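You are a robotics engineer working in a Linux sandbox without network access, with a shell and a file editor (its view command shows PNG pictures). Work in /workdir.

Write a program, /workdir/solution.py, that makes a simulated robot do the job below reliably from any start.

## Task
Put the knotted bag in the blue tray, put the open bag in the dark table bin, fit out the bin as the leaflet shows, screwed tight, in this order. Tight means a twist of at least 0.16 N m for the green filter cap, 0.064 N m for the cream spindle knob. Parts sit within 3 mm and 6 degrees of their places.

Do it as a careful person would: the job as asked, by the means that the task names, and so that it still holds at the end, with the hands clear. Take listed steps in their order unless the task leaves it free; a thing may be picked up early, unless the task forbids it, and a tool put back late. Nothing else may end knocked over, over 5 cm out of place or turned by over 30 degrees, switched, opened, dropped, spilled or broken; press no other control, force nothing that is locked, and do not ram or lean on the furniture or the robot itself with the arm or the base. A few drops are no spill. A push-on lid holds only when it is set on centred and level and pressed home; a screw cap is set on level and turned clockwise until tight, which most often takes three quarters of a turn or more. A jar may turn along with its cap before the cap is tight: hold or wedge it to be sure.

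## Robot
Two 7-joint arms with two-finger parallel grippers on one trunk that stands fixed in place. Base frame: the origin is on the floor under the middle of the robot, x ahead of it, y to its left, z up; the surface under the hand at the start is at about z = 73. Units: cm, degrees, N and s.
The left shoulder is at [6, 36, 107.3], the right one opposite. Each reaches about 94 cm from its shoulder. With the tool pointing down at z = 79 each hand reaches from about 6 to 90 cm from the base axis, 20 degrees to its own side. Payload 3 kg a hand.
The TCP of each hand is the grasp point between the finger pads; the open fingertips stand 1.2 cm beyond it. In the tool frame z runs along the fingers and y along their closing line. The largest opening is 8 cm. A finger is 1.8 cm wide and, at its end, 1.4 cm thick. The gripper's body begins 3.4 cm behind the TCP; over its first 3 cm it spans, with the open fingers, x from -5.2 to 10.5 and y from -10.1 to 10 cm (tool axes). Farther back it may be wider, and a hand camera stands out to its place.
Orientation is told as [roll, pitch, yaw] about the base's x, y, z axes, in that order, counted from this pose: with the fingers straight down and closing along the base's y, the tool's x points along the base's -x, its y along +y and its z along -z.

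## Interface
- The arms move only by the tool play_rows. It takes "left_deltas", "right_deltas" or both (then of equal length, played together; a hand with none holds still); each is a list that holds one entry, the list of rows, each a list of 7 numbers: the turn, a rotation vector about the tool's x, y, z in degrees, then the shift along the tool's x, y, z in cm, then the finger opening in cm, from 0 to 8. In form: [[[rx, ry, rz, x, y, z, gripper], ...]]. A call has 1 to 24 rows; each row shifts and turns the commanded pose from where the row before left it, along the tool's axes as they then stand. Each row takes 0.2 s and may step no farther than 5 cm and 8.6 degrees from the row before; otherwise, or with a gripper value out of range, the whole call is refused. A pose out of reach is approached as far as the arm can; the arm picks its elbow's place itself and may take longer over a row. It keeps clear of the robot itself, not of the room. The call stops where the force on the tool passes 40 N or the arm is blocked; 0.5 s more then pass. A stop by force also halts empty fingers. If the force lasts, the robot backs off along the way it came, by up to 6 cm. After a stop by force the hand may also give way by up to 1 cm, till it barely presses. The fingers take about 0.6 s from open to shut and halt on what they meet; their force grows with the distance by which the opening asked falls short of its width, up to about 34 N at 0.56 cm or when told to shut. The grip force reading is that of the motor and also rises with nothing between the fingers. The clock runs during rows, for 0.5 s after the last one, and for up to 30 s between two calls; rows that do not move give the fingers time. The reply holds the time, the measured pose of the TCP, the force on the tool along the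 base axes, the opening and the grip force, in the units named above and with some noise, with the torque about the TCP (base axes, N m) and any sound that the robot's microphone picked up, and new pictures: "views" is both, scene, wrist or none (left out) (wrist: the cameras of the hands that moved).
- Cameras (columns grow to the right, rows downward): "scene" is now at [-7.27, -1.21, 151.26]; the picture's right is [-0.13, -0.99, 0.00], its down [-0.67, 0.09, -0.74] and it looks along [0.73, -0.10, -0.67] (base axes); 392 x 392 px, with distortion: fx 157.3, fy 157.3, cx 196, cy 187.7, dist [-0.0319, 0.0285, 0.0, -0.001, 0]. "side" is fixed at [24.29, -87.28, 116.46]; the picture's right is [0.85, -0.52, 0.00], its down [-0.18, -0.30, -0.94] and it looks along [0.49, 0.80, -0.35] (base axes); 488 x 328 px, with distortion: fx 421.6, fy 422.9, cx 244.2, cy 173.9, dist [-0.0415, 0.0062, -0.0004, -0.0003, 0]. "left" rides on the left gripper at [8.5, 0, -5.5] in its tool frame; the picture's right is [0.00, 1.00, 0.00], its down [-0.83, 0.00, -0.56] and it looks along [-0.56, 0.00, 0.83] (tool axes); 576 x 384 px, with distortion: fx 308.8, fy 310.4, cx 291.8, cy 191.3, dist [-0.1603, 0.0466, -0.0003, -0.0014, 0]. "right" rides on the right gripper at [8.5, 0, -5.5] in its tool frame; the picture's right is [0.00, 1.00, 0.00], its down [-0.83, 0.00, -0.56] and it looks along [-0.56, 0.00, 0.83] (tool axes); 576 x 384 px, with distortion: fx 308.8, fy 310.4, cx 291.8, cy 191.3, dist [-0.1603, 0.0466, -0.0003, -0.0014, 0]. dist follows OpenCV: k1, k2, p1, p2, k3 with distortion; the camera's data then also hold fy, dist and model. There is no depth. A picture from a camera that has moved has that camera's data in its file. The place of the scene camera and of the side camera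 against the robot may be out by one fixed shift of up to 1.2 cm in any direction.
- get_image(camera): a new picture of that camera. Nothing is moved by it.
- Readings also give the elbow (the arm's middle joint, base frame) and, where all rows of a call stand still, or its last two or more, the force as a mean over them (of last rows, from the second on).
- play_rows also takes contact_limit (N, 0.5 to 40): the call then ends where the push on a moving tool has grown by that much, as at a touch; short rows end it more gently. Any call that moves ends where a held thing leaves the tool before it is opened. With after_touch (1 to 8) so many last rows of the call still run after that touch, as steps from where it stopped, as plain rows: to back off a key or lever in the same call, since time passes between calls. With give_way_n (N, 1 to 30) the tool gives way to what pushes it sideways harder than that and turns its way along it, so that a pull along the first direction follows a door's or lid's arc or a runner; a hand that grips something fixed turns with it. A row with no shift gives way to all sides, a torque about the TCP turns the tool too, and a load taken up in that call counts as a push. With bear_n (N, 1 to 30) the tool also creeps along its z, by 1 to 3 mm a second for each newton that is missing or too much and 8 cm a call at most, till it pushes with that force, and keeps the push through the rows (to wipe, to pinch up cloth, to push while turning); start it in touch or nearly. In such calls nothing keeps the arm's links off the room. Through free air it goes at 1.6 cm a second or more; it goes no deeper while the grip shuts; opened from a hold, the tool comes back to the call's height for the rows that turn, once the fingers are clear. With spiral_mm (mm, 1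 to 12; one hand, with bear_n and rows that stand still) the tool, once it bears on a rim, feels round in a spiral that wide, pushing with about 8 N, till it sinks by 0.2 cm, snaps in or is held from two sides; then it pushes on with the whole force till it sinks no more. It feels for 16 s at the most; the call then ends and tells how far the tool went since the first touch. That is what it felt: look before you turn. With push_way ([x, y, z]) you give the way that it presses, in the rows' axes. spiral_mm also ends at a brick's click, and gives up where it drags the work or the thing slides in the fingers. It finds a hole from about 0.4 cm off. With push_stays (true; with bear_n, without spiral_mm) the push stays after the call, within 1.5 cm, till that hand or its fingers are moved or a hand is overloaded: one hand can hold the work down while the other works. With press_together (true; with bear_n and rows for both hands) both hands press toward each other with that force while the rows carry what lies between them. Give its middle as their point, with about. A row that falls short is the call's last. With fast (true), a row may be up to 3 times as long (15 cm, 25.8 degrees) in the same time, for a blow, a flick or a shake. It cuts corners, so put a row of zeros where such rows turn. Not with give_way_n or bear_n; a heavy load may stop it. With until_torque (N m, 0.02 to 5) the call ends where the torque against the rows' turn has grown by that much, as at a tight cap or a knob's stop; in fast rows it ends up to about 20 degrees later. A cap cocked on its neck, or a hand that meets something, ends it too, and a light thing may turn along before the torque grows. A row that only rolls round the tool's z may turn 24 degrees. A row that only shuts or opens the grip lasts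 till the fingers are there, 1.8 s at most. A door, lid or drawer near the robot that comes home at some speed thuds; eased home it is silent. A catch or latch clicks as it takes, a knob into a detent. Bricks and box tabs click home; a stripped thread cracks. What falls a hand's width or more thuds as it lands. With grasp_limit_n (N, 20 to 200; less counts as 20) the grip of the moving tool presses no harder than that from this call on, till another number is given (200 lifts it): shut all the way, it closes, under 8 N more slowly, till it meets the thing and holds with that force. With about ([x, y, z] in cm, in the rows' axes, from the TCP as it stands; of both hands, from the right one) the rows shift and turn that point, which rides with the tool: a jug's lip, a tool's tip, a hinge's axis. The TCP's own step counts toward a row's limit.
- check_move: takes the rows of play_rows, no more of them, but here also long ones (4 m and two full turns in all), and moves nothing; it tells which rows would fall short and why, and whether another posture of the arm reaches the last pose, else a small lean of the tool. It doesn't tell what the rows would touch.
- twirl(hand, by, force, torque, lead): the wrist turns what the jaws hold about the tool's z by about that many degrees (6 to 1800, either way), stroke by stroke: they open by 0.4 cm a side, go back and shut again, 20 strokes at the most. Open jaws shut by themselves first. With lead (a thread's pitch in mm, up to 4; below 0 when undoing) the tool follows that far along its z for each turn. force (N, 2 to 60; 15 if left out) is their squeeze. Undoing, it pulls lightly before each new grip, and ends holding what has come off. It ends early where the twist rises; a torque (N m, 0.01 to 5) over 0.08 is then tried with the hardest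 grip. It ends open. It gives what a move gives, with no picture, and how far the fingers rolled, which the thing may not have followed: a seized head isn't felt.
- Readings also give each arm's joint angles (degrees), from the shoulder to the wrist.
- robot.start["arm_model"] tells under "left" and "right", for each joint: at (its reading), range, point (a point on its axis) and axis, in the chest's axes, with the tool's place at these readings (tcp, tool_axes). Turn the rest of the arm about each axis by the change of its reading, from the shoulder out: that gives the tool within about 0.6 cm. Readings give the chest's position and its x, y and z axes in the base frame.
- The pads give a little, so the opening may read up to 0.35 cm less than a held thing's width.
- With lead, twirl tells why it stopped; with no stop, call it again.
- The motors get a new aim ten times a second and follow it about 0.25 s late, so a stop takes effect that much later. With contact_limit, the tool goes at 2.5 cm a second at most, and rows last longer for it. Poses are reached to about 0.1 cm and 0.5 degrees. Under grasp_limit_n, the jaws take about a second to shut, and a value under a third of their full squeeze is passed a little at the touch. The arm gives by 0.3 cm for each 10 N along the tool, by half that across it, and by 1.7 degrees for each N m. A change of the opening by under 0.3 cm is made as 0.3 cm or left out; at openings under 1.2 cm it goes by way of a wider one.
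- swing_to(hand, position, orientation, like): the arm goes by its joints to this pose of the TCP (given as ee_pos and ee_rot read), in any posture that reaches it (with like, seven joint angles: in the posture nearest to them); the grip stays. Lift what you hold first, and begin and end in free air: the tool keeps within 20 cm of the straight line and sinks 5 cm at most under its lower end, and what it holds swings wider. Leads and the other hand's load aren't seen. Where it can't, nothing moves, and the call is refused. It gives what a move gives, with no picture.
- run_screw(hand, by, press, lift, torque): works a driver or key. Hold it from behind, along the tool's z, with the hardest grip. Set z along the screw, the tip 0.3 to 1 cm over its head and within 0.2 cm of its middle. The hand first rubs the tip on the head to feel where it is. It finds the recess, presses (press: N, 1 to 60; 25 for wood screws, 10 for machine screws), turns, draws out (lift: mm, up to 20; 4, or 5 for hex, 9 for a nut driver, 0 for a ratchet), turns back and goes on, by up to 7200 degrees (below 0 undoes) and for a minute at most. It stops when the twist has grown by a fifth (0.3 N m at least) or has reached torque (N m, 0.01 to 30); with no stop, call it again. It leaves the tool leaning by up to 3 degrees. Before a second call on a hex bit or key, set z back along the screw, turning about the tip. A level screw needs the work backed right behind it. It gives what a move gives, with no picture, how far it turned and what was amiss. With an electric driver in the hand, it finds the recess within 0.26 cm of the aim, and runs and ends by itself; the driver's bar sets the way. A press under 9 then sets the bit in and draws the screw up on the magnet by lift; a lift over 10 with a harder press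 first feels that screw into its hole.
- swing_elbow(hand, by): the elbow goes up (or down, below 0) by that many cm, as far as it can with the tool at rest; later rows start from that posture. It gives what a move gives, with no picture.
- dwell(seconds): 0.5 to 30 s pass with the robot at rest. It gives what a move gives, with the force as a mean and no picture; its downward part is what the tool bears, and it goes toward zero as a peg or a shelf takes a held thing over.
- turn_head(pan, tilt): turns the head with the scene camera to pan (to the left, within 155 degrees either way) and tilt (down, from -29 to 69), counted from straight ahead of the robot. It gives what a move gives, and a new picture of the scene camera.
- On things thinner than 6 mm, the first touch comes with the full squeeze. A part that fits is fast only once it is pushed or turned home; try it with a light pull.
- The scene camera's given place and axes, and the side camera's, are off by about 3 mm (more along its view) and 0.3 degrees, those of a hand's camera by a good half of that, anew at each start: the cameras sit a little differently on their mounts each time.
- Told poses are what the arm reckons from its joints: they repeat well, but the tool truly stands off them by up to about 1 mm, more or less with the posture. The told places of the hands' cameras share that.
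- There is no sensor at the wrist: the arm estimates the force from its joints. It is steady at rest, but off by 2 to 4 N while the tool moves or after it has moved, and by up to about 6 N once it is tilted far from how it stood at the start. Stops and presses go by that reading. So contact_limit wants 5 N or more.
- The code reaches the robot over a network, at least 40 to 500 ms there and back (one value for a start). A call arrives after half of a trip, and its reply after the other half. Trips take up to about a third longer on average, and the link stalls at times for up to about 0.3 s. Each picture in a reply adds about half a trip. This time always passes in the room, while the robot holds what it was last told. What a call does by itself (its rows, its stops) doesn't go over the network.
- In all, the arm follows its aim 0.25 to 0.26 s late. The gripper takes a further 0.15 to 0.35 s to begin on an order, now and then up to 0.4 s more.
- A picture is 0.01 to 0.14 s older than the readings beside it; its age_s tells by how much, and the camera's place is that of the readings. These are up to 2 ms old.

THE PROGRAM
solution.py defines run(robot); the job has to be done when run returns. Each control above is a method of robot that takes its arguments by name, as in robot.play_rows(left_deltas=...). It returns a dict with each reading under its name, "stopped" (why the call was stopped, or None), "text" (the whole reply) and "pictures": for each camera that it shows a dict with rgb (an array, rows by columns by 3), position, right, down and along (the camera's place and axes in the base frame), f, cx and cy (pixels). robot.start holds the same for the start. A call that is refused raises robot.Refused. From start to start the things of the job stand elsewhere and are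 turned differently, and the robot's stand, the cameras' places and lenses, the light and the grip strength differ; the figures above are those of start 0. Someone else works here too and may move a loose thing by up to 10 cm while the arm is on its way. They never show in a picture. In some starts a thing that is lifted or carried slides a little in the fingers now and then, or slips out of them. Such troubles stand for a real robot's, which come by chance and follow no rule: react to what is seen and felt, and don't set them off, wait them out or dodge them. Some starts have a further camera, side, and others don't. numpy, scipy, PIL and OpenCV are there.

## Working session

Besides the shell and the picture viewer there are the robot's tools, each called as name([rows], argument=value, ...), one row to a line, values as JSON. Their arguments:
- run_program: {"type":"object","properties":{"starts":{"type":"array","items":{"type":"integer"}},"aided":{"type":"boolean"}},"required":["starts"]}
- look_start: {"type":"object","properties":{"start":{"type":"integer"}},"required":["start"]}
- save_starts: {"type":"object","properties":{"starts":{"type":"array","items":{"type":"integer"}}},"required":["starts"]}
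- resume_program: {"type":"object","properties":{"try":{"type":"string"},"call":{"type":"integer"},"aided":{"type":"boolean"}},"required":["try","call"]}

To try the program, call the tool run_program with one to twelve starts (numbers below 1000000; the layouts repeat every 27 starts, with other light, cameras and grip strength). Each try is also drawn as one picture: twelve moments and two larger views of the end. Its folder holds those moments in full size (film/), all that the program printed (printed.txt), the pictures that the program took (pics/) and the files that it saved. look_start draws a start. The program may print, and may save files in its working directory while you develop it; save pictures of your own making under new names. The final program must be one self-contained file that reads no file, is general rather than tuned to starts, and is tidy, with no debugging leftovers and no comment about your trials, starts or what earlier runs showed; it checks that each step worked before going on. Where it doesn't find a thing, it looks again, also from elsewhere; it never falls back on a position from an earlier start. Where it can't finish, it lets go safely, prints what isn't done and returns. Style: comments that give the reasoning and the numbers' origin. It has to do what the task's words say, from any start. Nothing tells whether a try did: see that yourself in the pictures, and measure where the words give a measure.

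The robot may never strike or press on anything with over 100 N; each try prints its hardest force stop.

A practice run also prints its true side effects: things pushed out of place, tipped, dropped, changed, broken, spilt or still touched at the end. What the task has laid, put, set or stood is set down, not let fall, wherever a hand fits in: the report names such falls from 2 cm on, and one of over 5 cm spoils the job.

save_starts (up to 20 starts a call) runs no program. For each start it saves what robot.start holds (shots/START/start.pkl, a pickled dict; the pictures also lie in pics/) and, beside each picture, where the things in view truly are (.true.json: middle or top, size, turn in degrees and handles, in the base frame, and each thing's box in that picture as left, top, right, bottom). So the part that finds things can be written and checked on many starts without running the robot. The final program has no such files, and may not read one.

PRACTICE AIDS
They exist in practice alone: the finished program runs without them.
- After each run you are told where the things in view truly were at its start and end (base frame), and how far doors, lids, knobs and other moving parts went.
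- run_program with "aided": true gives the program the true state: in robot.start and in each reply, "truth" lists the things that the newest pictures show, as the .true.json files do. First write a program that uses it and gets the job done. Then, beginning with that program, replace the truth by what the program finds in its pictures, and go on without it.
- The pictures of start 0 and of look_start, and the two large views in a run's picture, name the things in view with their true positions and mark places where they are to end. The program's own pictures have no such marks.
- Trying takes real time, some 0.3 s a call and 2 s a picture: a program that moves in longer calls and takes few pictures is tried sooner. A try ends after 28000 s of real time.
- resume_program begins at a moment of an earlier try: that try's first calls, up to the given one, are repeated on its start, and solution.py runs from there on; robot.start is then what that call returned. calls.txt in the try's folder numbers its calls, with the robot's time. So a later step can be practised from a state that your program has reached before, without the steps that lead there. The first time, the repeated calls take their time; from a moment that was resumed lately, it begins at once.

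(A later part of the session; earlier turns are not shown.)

```bash
cd /workdir && wc -l src/*.py && cat src/00_head.py src/10_motion.py src/20_things.py
```

```text
   22 src/00_head.py
  198 src/10_motion.py
  290 src/20_things.py
  229 src/30_vision.py
  147 src/40_scene.py
  181 src/50_plan.py
  457 src/60_job.py
 1524 total
"""Change the bag of a table bin and fit the bin out as its leaflet shows.

Order of work: knotted bag into the tray, open bag into the bin, then the leaflet's steps: rim
ring, lid, charcoal filter, filter cap (screwed), two bag rolls, two spindle knobs (screwed),
brush and scent bottle.

Every thing has a small model (outline and colours). It is found by colour in pictures of the
hand cameras and pinned down by fitting the model's edges. The same models are the obstacles
from which each grip, each carrying height and each screwing stroke is chosen.

Units are cm, degrees, N and N m; places are in the robot's base frame unless said otherwise.
"""

import collections
import copy
import functools
import itertools

import cv2
import numpy as np
from scipy.ndimage import grey_opening, maximum_filter
from scipy.spatial.transform import Rotation

# ------------------------------------------------------------------ the arms

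TOOL_DOWN = np.diag([-1.0, 1.0, -1.0])      # the tool's axes at roll = pitch = yaw = 0
UP = np.array([0.0, 0.0, 1.0])
WRIST_BACK, WRIST_ASIDE = 20.7, 8.8         # wrist centre from the TCP (arm_model)
REACH = 71.1                                # shoulder to wrist centre; the straight arm gives 71.9
CAMERA_MOUNT = np.array([8.5, 0.0, -5.5])   # a hand camera's nominal place in the tool's frame
LINK_RADIUS = 5.5
GIVE = 0.047                                # cm that the arm yields for each N of a push down
ROWS_PER_CALL = 24


class Trouble(Exception):
    """A step went wrong; it may be tried anew after a fresh look."""


def unit(v):
    return v / (np.linalg.norm(v, axis=-1, keepdims=True) + 1e-12)


def turn(axis, degrees):
    return Rotation.from_rotvec(np.asarray(axis) * degrees, degrees=True).as_matrix()


def tool_axes(yaw, pitch=0.0, roll=0.0):
    """Below zero, pitch leans the hand back to its camera's side, about the closing line."""
    angles = np.stack(np.broadcast_arrays(roll, pitch, yaw), axis=-1)
    return Rotation.from_euler("xyz", angles, degrees=True).as_matrix() @ TOOL_DOWN


def swing(a, b):
    """The shortest rotation that takes direction a to direction b."""
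    normal = np.cross(a, b) + [0.0, 1e-9, 0.0]      # the small part settles the way where they are opposed
    size = np.linalg.norm(normal)
    return turn(normal / size, np.degrees(np.arctan2(size, np.dot(a, b))))


def angle_between(a, b):
    return np.degrees(Rotation.from_matrix(a.T @ b).magnitude())


class Arm:
    """One arm: its readings, and moves to poses in the base frame."""

    def __init__(self, robot, side):
        self.robot, self.side = robot, side
        self.outward = 1.0 if side == "left" else -1.0
        start = robot.start
        self.shoulder = np.add(start["chest position"], start["arm_model"][side]["point"][0])
        self.opening = min(8.0, start[side + "_gripper_width"])
        self.held = None            # the part in the fingers,
        self.held_pos = None        # its foot and
        self.held_axis = None       # its axis, in the tool's frame
        self.mount = CAMERA_MOUNT
        self.board_hue = np.zeros(2)    # as its camera renders it
        self._read(start)

    def _read(self, reply):
        roll, pitch, yaw = reply[self.side + "_ee_rot"]
        self.axes = tool_axes(yaw, pitch, roll)
        self.pos = np.array(reply[self.side + "_ee_pos"], float)
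        self.force = np.array(reply[self.side + "_ft_force"], float)
        self.torque = np.array(reply[self.side + "_wrist_torque"], float)
        self.width = reply[self.side + "_gripper_width"]
        self.stopped = reply["stopped"]
        self.picture = reply.get("pictures", {}).get(self.side)

    def angles(self, axes):
        """Yaw, pitch and roll, the yaw counted within the turn that the last joint allows."""
        roll, pitch, yaw = Rotation.from_matrix(axes @ TOOL_DOWN).as_euler("xyz", degrees=True)
        middle = -60.0 * self.outward
        return np.array([(yaw - middle + 180.0) % 360.0 - 180.0 + middle, pitch, roll])

    def posture(self, pos, axes):
        """For one pose or many: wrist centre, the way from it up the forearm, the last joint's angle."""
        along = axes[..., 2]
        top = pos - WRIST_BACK * along
        forearm = unit(self.shoulder - top)
        for _ in range(2):
            aside = unit(forearm - along * (forearm * along).sum(axis=-1, keepdims=True))
            wrist = top + WRIST_ASIDE * aside
            span = np.linalg.norm(self.shoulder - wrist, axis=-1, keepdims=True)
            line = (self.shoulder - wrist) / span
            # Triangle of upper arm (32.7) and forearm (39.3), whose roll axis is 12 degrees steeper.
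            rise = np.arccos(np.clip((span ** 2 + 39.3 ** 2 - 32.7 ** 2) / (2 * span * 39.3), -1, 1)) + 0.21
            forearm = np.cos(rise) * line + np.sin(rise) * unit(UP - line * line[..., 2:])
        x, y, _ = np.einsum("...i,...ij->j...", aside, axes)
        joint = np.degrees(np.arctan2(self.outward * y, x))
        return wrist, forearm, (joint + 225.0) % 360.0 - 225.0

    def spare_reach(self, pos, axes):
        """How far the arm is from being stretched (cm); below 0 where it can't take the pose."""
        wrist, forearm, joint = self.posture(pos, axes)
        in_range = (-190.0 < joint) & (joint < 100.0)       # the last joint's, less 19 degrees at each end
        bent = (forearm * axes[..., 2]).sum(axis=-1) > -0.96        # a straight wrist would flip over
        return np.where(in_range & bent, REACH - np.linalg.norm(self.shoulder - wrist, axis=-1), -1.0)

    def path(self, start, goal, step):
        """Poses on the straight line from start to goal, one for each row."""
        a, b = self.angles(start[1]), self.angles(goal[1])
        count = int(max(1, np.ceil(np.linalg.norm(goal[0] - start[0]) / step), np.ceil(np.abs(b - a).sum() / 7.5)))
        return [(start[0] + (goal[0] - start[0]) * k / count, tool_axes(*(a + (b - a) * k / count)))
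                for k in range(1, count + 1)]

    def play(self, poses, **options):
        """Step through poses, counted from the measured one. True if no call was stopped."""
        pos, axes, rows = self.pos, self.axes, []
        for new_pos, new_axes in poses:
            spin = Rotation.from_matrix(axes.T @ new_axes).as_rotvec(degrees=True)
            rows.append([float(v) for v in (*spin, *((new_pos - pos) @ axes), self.opening)])
            pos, axes = new_pos, new_axes
        for first in range(0, len(rows), ROWS_PER_CALL):
            chunk = {self.side + "_deltas": [rows[first:first + ROWS_PER_CALL]]}
            try:
                self._read(self.robot.play_rows(**chunk, **options))
            except self.robot.Refused as refusal:
                raise Trouble(f"a move was refused ({refusal})") from refusal
            if self.held and (self.width < self.held.kind.widths[0] or "left the tool" in (self.stopped or "")):
                lost, self.held = self.held, None
                raise Trouble(f"the {lost.name} left the fingers")
            if self.stopped:
                return False
        return True

    def move(self, *goals, step=3.0):
        """Go through free air by way of the goals. The arm lags by a row, so it gets one at each corner."""
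        poses = [(self.pos, self.axes)]
        for goal in goals:
            poses += self.path(poses[-1], goal, step) + [goal]
        if not self.play(poses[1:-1]):
            raise Trouble(f"the {self.side} hand was stopped on its way ({self.stopped})")
        if np.linalg.norm(self.pos - poses[-1][0]) > 0.5:
            self.settle(*poses[-1], within=0.3)

    def settle(self, pos, axes, within=0.04):
        """Joint friction leaves about 1 mm; asking again for what is missing works that off."""
        for _ in range(5):
            there = np.linalg.norm((pos - self.pos) * [1, 1, 0.4]) < within and angle_between(self.axes, axes) < 0.5
            if there or self.force @ unit(pos - self.pos) < -9.0:       # or something is in the way
                break
            self.play(self.path((self.pos, self.axes), (pos, axes), 2.0))
        if np.linalg.norm(pos - self.pos) > 0.5:
            raise Trouble(f"the {self.side} hand does not get to its place")

    def feel(self, shift, limit=6.0, step=0.25):
        """Shift slowly until something is touched. True if it was."""
        poses = self.path((self.pos, self.axes), (self.pos + shift, self.axes), step)
        return not self.play(poses, contact_limit=limit)

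    def shift(self, shift, step=1.0):
        return self.play(self.path((self.pos, self.axes), (self.pos + shift, self.axes), step))

    def jaws(self, opening, squeeze=200):
        self.opening = float(opening)
        self.play([(self.pos, self.axes)], grasp_limit_n=squeeze)

    def look(self):
        self.play([(self.pos, self.axes)], views="wrist")
        return View(self.picture, self)

    def links(self, pos, axes):
        """Middles of balls of LINK_RADIUS that cover wrist and forearm. Both forearms bulge to the right."""
        wrist, forearm, _ = self.posture(pos, axes)
        bulge = 7.5 * unit(np.cross(forearm, axes[..., 2]))
        balls = [wrist + out * bulge + up * forearm for out, up in ((0, 0), (0.5, 0), (1, 0), (1, 8), (0.5, 16), (0, 24))]
        return np.stack([pos - WRIST_BACK * axes[..., 2], *balls], axis=-2)

    @property
    def load(self):
        """The held part, where it is now."""
        return self.held.placed(self.pos + self.axes @ self.held_pos, swing(UP, self.axes @ self.held_axis))

    def pose_for(self, foot, yaw):
        """The tool's pose that has the held part upright with its foot at that point."""
        axes = tool_axes(yaw)
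        axes = swing(axes @ self.held_axis, UP) @ axes
        return foot - axes @ self.held_pos, axes


@functools.lru_cache(maxsize=None)
def hand_points(opening):
    """Points on the hand's lower surface in the tool's frame: (fingers, the rest).

    The sizes are those of the robot's description and of pictures of one hand taken by the other.
    """
    fingers = [(x, side * (opening / 2 + y), z) for side in (-1, 1) for x in (-0.95, 0.0, 0.95)
               for y, z in ((0.0, 1.2), (1.4, 1.2), (1.4, -0.6), (2.0, -1.4), (2.6, -2.2))]
    body = [(x * half_x, y, z) for z, half_x, half_y in ((-3.4, 2.0, 9.8), (-4.8, 2.3, 10.3), (-7.0, 2.7, 10.4),
                                                         (-10.3, 3.2, 10.4))
            for x in (-1, 0, 1) for y in np.linspace(-half_y, half_y, 15)]
    back_box = [(x, y, z) for x in (-3.3, -5.3) for y in (-1.6, 0.0, 1.6) for z in (-4.6, -5.8, -7.0, -8.3)]
    camera = [(x, y, z) for x, z in ((4.0, -8.6), (5.7, -7.8), (7.3, -6.4), (8.4, -5.6), (9.5, -4.9), (10.9, -7.0))
              for y in (-1.4, 0.0, 1.4)]
    flange = [(4.6 * np.cos(a), 4.6 * np.sin(a), z) for z in (-10.5, -14.0, -18.0)
              for a in np.linspace(0, 2 * np.pi, 12, endpoint=False)]
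    handle = [(-d, side * d, -11.0) for d in (5.0, 7.2) for side in (-1, 1)]
    return np.array(fingers), np.array(body + back_box + camera + flange + handle)


# ---------------------------------------------------------------- the things

TABLE_Z = 73.0
BOARD_Z = TABLE_Z + 0.9     # the work board is 9 mm thick
WORK_X, WORK_Y = (48.0, 94.0), (-62.0, 62.0)    # the part of the table that the hands reach
FREE_X, FREE_Y = (63.0, 82.0), (-34.0, 30.0)    # the middle of it, well inside the board's edges

# Ranges of log brightness, log(green / red) and log(green / blue), each less that of the beige
# board in the same picture, which takes out exposure and colour cast. Measured on the parts.
COLOURS = {
    "green": ((-1.3, 0.4), (0.26, 0.8), (0.45, 1.3)),
    "fir": ((-1.5, -0.1), (0.5, 1.1), (0.3, 0.7)),
    "lime": ((-0.9, 0.6), (0.11, 0.21), (0.22, 0.62)),
    "cream": ((0.08, 0.9), (0.015, 0.06), (-0.09, -0.03)),
    "pale": ((-0.5, 0.6), (-0.01, 0.12), (-0.11, 0.05)),
    "dark": ((-2.5, -0.35), (0.02, 0.1), (-0.23, -0.09)),
    "black": ((-3.5, -0.6), (-0.03, 0.2), (-0.23, 0.15)),
    "blue": ((-0.6, 0.5), (0.25, 0.39), (-0.36, -0.23)),
    "teal": ((-0.8, 0.4), (0.45, 1.1), (-0.16, -0.02)),
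    "wood": ((-0.7, 0.4), (-0.25, -0.1), (0.1, 0.31)),
    "straw": ((-1.2, -0.2), (-0.12, -0.01), (0.08, 0.27)),
}


class Kind:
    """The shape of a thing, and how it is held.

    outline: (radius, height, colour of the next stretch) from the middle of the foot outward,
        up and over the top; the thing is this line turned about its axis.
    extras:  more such outlines, each with its place on the thing.
    slab:    half length, half width, height and colour of a rectangular base.
    grip:    height above the foot at which the lowest corner of the fingertips is to be.
    grip_radius: for things taken by their wall, the wall's distance from the axis.
    widths:  the least and the most that the jaws read when they hold it.
    """

    def __init__(self, name, outline, extras=(), slab=None, grip=0.0, grip_radius=0.0, widths=(0.0, 0.0)):
        self.name, self.slab = name, slab
        self.grip, self.grip_radius, self.widths = grip, grip_radius, widths
        self.pieces = [((0.0, 0.0), outline)] + list(extras)
        self.radius = max(point[0] for point in outline)
        self.height = max(point[1] for point in outline)
        self.colour = [point[2] for point in outline if point[2] != "pale"][-1]
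        self.faces = [np.array(column) for column in zip(*itertools.chain(*self.stretches()))][:4]
        self.paint, self.surround = self._colour_samples()
        self.hull = np.vstack([lathe(point, np.linspace(0, 2 * np.pi, 8 + 3 * int(point[0]), endpoint=False))
                               for point in outline])

    def stretches(self):
        """Each straight stretch of the outlines: place, its two ends, its outward normal, its colour."""
        for place, outline in self.pieces:
            yield [(np.array([*place, 0.0]), np.array(a[:2], float), np.array(b[:2], float),
                    unit(np.array([b[1] - a[1], a[0] - b[0]], float)), a[2]) for a, b in zip(outline, outline[1:])]

    def _colour_samples(self):
        """Points on the surface with their normal, area and colour; and points just off each corner
        of the outline with the normals of the two faces that meet there."""
        paint, surround = [], []
        round_about = np.linspace(0, 2 * np.pi, 8, endpoint=False)
        for piece in itertools.islice(self.stretches(), 1):
            for place, a, b, normal, colour in piece:
                length = np.linalg.norm(b - a)
                for share in ((0.25, 0.75) if length > 1.4 else (0.5,)):
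                    middle = a + share * (b - a)
                    for point, facing in zip(lathe(middle, round_about + share), lathe(normal, round_about + share)):
                        paint.append((place + point, facing, middle[0] * min(length, max(1.4, length / 2)), colour))
            for (place, _, b, before, _), (_, _, _, after, _) in zip(piece, piece[1:]):
                if before[0] * after[1] - before[1] * after[0] > 0.3 and before[0] + after[0] > 0 and not self.slab:
                    off = b + (0.5 + 0.1 * self.radius) * unit(before + after)
                    surround += zip(place + lathe(off, round_about), lathe(before, round_about),
                                    lathe(after, round_about))
        if self.slab:
            half_x, half_y, top, colour, middle = self.slab
            for x, y in itertools.product(np.linspace(-0.9, 0.9, 5), repeat=2):
                point = np.array([middle[0] + x * half_x, middle[1] + y * half_y, top])
                paint.append((point, UP, half_x * half_y / 6, colour))
                if max(abs(x), abs(y)) > 0.8:
                    surround.append((point + 2.4 * np.array([x, y, 0]), UP, -UP))
        return [np.array(column) for column in zip(*paint)], [np.array(column) for column in zip(*surround)]

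    def hides(self, points, eye, swell=-0.03):
        """Which points have a face of the thing, moved out by swell, between them and eye (in its frame)."""
        place, a, b, normal = self.faces
        start, way = points[..., None, :] - place, unit(eye - points)[..., None, :]
        # Each face is a cone: outward * radius + upward * height = level. Solve for the line of sight.
        (outward, upward), level = normal.T, (normal * a).sum(axis=1) + swell
        rest, fall = level - upward * start[..., 2], upward * way[..., 2]
        square = outward ** 2 * (way[..., :2] ** 2).sum(axis=-1) - fall ** 2 + 1e-12
        half = outward ** 2 * (start[..., :2] * way[..., :2]).sum(axis=-1) + rest * fall
        root = np.sqrt(np.maximum(half ** 2 - square * (outward ** 2 * (start[..., :2] ** 2).sum(axis=-1) - rest ** 2), 0))
        # Of the two crossings, this is the one where the face looks toward the eye.
        distance = (np.sign(outward) * root - half) / square
        met = start + distance[..., None] * way
        flat = np.stack([np.hypot(met[..., 0], met[..., 1]), met[..., 2]], axis=-1)
        length = np.linalg.norm(b - a, axis=1)
        along = ((flat - (a + b) / 2) * (b - a)).sum(axis=-1) / length
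        on_face = (np.abs((flat * normal).sum(axis=-1) - level) < 1e-3) & (np.abs(along) < length / 2 + max(swell, 0))
        return (on_face & (distance > 0.15)).any(axis=-1)

    def edges(self, eye):
        """Points and directions of the edges that show from eye, all in the thing's own frame."""
        points, directions = [], []
        for piece in self.stretches():
            seen_from = eye - piece[0][0]
            bearing, away = np.arctan2(seen_from[1], seen_from[0]), np.hypot(*seen_from[:2])
            for (place, _, b, before, colour), (_, _, _, after, next_colour) in zip(piece, piece[1:]):
                angles = bearing + np.linspace(0, 2 * np.pi, int(12 + 14 * b[0]), endpoint=False)
                rim = lathe(b, angles)
                sight = unit(seen_from - rim)
                one, other = ((lathe(normal, angles) * sight).sum(1) for normal in (before, after))
                shows = one * other < 0
                if colour != next_colour or before @ after < 0.5:
                    shows |= (one > 0) & (other > 0)
                points.append(place + rim[shows])
                directions.append(lathe((1.0, 0.0), angles + np.pi / 2)[shows])
            for place, a, b, normal, _ in piece:
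                # A wall shows as two lines, where the line of sight grazes it.
                cosine = (normal @ a - normal[1] * seen_from[2]) / (normal[0] * away + 1e-9)
                count = int(np.linalg.norm(b - a) / 0.3)
                if abs(cosine) < 1 and normal[0] > 0 and count:
                    for angle in bearing + np.array([[-1.0], [1.0]]) * np.arccos(cosine):
                        low, high = lathe(a, angle), lathe(b, angle)
                        points.append(place + low + (np.arange(count)[:, None] + 0.5) / count * (high - low))
                        directions.append(np.repeat(unit(high - low), count, axis=0))
        if self.slab:
            half_x, half_y, top, _, middle = self.slab
            corners = np.array([(middle[0] + x * half_x, middle[1] + y * half_y, top)
                                for x, y in ((-1, -1), (1, -1), (1, 1), (-1, 1), (-1, -1))])
            for a, b in zip(corners, corners[1:]):
                points.append(a + np.linspace(0.1, 0.9, 25)[:, None] * (b - a))
                directions.append(np.tile(unit(b - a), (25, 1)))
        return np.vstack(points), np.vstack(directions)


def lathe(point, angles):
    """A (radius, height) pair turned about the z axis by each of the angles."""
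    return np.stack([point[0] * np.cos(angles), point[0] * np.sin(angles), np.full(len(angles), point[1])], axis=1)


def socket(inner, top):
    return [(inner + 0.31, 1.5, "dark"), (inner + 0.31, top, "dark"), (inner, top, "dark"), (inner, 1.5, "dark")]


# All sizes were measured in close pictures of the parts. The bin's frame has its origin under
# the middle of the drum; its y axis points from the sockets to the drum.
SPINDLES = ((-3.3, -10.2), (3.3, -10.2))
BRUSH_SOCKET, BOTTLE_SOCKET = (-3.3, -15.5), (3.3, -15.5)
SPINDLE = [(0.37, 1.8, "pale"), (0.37, 8.0, "pale"), (0.3, 8.1, "pale"), (0.3, 9.4, "pale"), (0, 9.4, "pale")]

BIN = Kind("bin", [(5.8, 1.5, "black"), (6.55, 14.6, "dark"), (6.3, 14.6, "black"), (5.55, 1.6, "black"),
                   (0, 1.6, "dark")],
           extras=[(BRUSH_SOCKET, socket(2.04, 3.0)), (BOTTLE_SOCKET, socket(1.64, 3.82)),
                   (SPINDLES[0], SPINDLE), (SPINDLES[1], SPINDLE)],
           slab=(7.2, 13.0, 1.35, "dark", (0.0, -5.5)))
TRAY = Kind("tray", [(5.0, 0.4, "blue"), (0, 0.4, "blue")], slab=(6.45, 6.45, 3.45, "blue", (0.0, 0.0)))
KNOTTED_BAG = Kind("knotted bag", [(0, 0, "green"), (3.4, 0, "green"), (4.6, 3.0, "green"), (4.6, 7.5, "green"),
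                                   (3.3, 10.0, "green"), (0.9, 12.4, "green"), (1.9, 16.5, "green"),
                                   (0, 16.5, "green")], grip=13.0, widths=(1.0, 3.2))
OPEN_BAG = Kind("open bag", [(0, 0, "green"), (4.0, 0, "green"), (5.0, 10.9, "green"), (4.95, 10.9, "green"),
                             (4.0, 0.5, "pale"), (2.6, 0.3, "green"), (0, 0.3, "green")],
                grip=9.15, grip_radius=4.9, widths=(0.06, 0.7))
RING = Kind("rim ring", [(5.58, 0, "lime"), (6.15, 0, "lime"), (6.15, 0.8, "lime"), (6.91, 0.8, "lime"),
                         (6.91, 1.9, "lime"), (6.76, 2.2, "lime"), (5.63, 2.2, "lime"), (5.58, 0, "lime"),
                         (6.15, 0, "lime")], grip=0.7, grip_radius=6.23, widths=(1.1, 1.8))
LID = Kind("lid", [(5.4, 0.7, "pale"), (6.7, 0.7, "pale"), (6.69, 1.08, "cream"), (1.93, 1.67, "pale"),
                   (1.93, 3.6, "cream"), (1.58, 3.6, "pale"), (1.58, 2.6, "pale")], grip=2.1, widths=(3.5, 4.1))
FILTER = Kind("filter", [(0, 0, "dark"), (1.4, 0, "dark"), (1.5, 0.13, "dark"), (1.5, 2.02, "dark"),
                         (1.4, 2.2, "dark"), (0, 2.2, "dark")], grip=1.1, widths=(2.6, 3.2))
CAP = Kind("filter cap", [(0, 0, "lime"), (2.46, 0.05, "lime"), (2.45, 2.66, "lime"), (0, 2.7, "lime")],
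           grip=0.8, widths=(4.5, 5.2))
ROLL = Kind("bag roll", [(0.47, 0, "green"), (1.75, 0.05, "green"), (1.76, 1.58, "fir"), (1.77, 1.96, "pale"),
                         (1.77, 4.23, "fir"), (1.76, 4.6, "green"), (1.75, 6.15, "green"), (0.47, 6.2, "green"),
                         (0.47, 5.9, "green")], grip=4.4, widths=(3.1, 3.7))
KNOB = Kind("spindle knob", [(0, 0, "pale"), (0.89, 0, "pale"), (0.9, 0.5, "pale"), (1.37, 0.51, "pale"),
                             (1.38, 1.62, "cream"), (1.08, 1.9, "cream"), (0, 1.9, "cream")],
            grip=0.45, widths=(2.4, 3.0))
BRUSH = Kind("brush", [(0, 0, "straw"), (1.85, 0, "straw"), (1.8, 2.0, "wood"), (1.95, 2.5, "wood"),
                       (1.93, 3.2, "wood"), (1.54, 3.6, "wood"), (0.87, 4.0, "wood"), (0.87, 5.2, "wood"),
                       (1.42, 5.85, "wood"), (1.43, 7.05, "wood"), (1.24, 7.36, "wood"), (0.63, 7.7, "wood"),
                       (0, 7.72, "wood")], grip=5.4, widths=(2.4, 3.1))
BOTTLE = Kind("scent bottle", [(0, 0, "pale"), (1.43, 0, "pale"), (1.59, 0.25, "pale"), (1.59, 6.55, "pale"),
                               (0.8, 7.5, "pale"), (1.07, 7.71, "teal"), (1.08, 9.6, "teal"), (0.94, 9.8, "teal"),
                               (0, 9.8, "teal")], grip=7.8, widths=(1.7, 2.3))
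BAGS = (KNOTTED_BAG, OPEN_BAG)
REVERSIBLE = (FILTER, ROLL)     # the same at both ends

# length: degrees from the start of the thread to its end; lead: cm for each turn; twist: what the
# task calls tight. The lid turns along under its cap at about 0.018 N m for each N that presses
# it down, so 25 N hold it against well over twice that twist. The knob is squeezed lightly: then
# the pads slip at about 0.4 N m, which spares its thread.
Thread = collections.namedtuple("Thread", "length lead twist press squeeze")
THREADS = {CAP: Thread(530.0, 0.3, 0.16, 25.0, 200), KNOB: Thread(2140.0, 0.1, 0.064, 7.0, 20)}


class Thing:
    """A thing of the job: where the middle of its foot is, how it is turned, and where it belongs.

    seat is the place for its foot in the frame of its host.
    """

    def __init__(self, kind, host=None, seat=None):
        self.kind, self.name = kind, kind.name
        self.host, self.seat = host, seat
        self.pos, self.axes = None, np.eye(3)       # no place while it is in a hand or lost
        self.rests_on = None        # the thing that it stands in or on, if any
        self.turned = 0.0           # how far it has been screwed on
        self.askew = kind is RING   # it may lean: the ring can lie over the board's edge, and so can what fell

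    def placed(self, pos, axes):
        """A double of the thing at another pose."""
        double = copy.copy(self)
        double.pos, double.axes = pos, axes
        return double

    @property
    def seated(self):
        return self.host is not None and self.rests_on is self.host

    @property
    def middle(self):
        return self.at(0, 0, self.kind.height / 2)

    @property
    def tilt(self):
        return np.degrees(np.arccos(np.clip(self.axes[2, 2], -1, 1)))

    @property
    def home(self):
        """Where its foot belongs; for a screwed part, at the depth that it has reached on the thread."""
        thread = THREADS.get(self.kind)
        rest = thread.lead * max(thread.length - self.turned, 0) / 360 if thread else 0.0
        return self.host.at(*self.seat) + rest * UP

    @property
    def base(self):
        """The lowest thing of the stack that it is part of."""
        return self.rests_on.base if self.rests_on else self

    def rides_on(self, thing):
        return self.rests_on is not None and (self.rests_on is thing or self.rests_on.rides_on(thing))

    def at(self, x, y, z):
        return self.pos + self.axes @ np.array([x, y, z])

    def columns(self):
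        """The room it takes, as upright columns: x, y, half length, half width, turn, corner radius, top."""
        columns, lean = [], np.sin(np.radians(self.tilt))
        for place, outline in self.kind.pieces:
            levels = [(r, z) for r, z, _ in outline if r > 0]
            if lean < 0.2:
                levels = [(r, z) for r, z in levels if not any(s >= r - 0.05 and (h - z) * self.axes[2, 2] > 0
                                                               for s, h in levels)]
            else:
                levels += [np.mean(pair, axis=0) for pair in zip(levels, levels[1:])]
            for radius, height in levels:
                x, y, z = self.at(*place, height)
                columns.append((x, y, 0.0, 0.0, 0.0, radius, z + radius * lean))
        if self.kind.slab:
            half_x, half_y, top, _, middle = self.kind.slab
            x, y, z = self.at(*middle, top + 0.1)
            columns.append((x, y, half_x, half_y, np.arctan2(self.axes[1, 0], self.axes[0, 0]), 0.0, z))
        return columns


def aside_and_above(points, things):
    """For each point and each column of the things: how far the point is beside it, and above it."""
    board = (0.0, 0.0, 0.0, 0.0, 0.0, 999.0, BOARD_Z)
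    columns = [board] + [column for thing in things for column in thing.columns()]
    x, y, half_x, half_y, angle, radius, top = np.array(columns, np.float32).T
    points = points.astype(np.float32)
    dx, dy = points[..., 0, None] - x, points[..., 1, None] - y
    along = np.abs(dx * np.cos(angle) + dy * np.sin(angle)) - half_x
    across = np.abs(dy * np.cos(angle) - dx * np.sin(angle)) - half_y
    aside = np.hypot(np.maximum(along, 0), np.maximum(across, 0)) + np.minimum(np.maximum(along, across), 0) - radius
    return aside, points[..., 2, None] - top


def floor_under(points, things, radius=0.0):
    """The height of the highest of the things, or else of the board, within radius of each point."""
    aside, above = aside_and_above(points, things)
    return points[..., 2] - np.where(aside < radius, above, np.inf).min(axis=-1)


def gaps(points, things, board=False):
    """Each point's distance from the nearest of the things (or the board); below 0 inside one."""
    aside, above = aside_and_above(points, things)
    distance = np.hypot(np.maximum(aside, 0), np.maximum(above, 0)) + np.minimum(np.maximum(aside, above), 0)
    return distance[..., 0 if board else 1:].min(axis=-1, initial=np.inf)
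```

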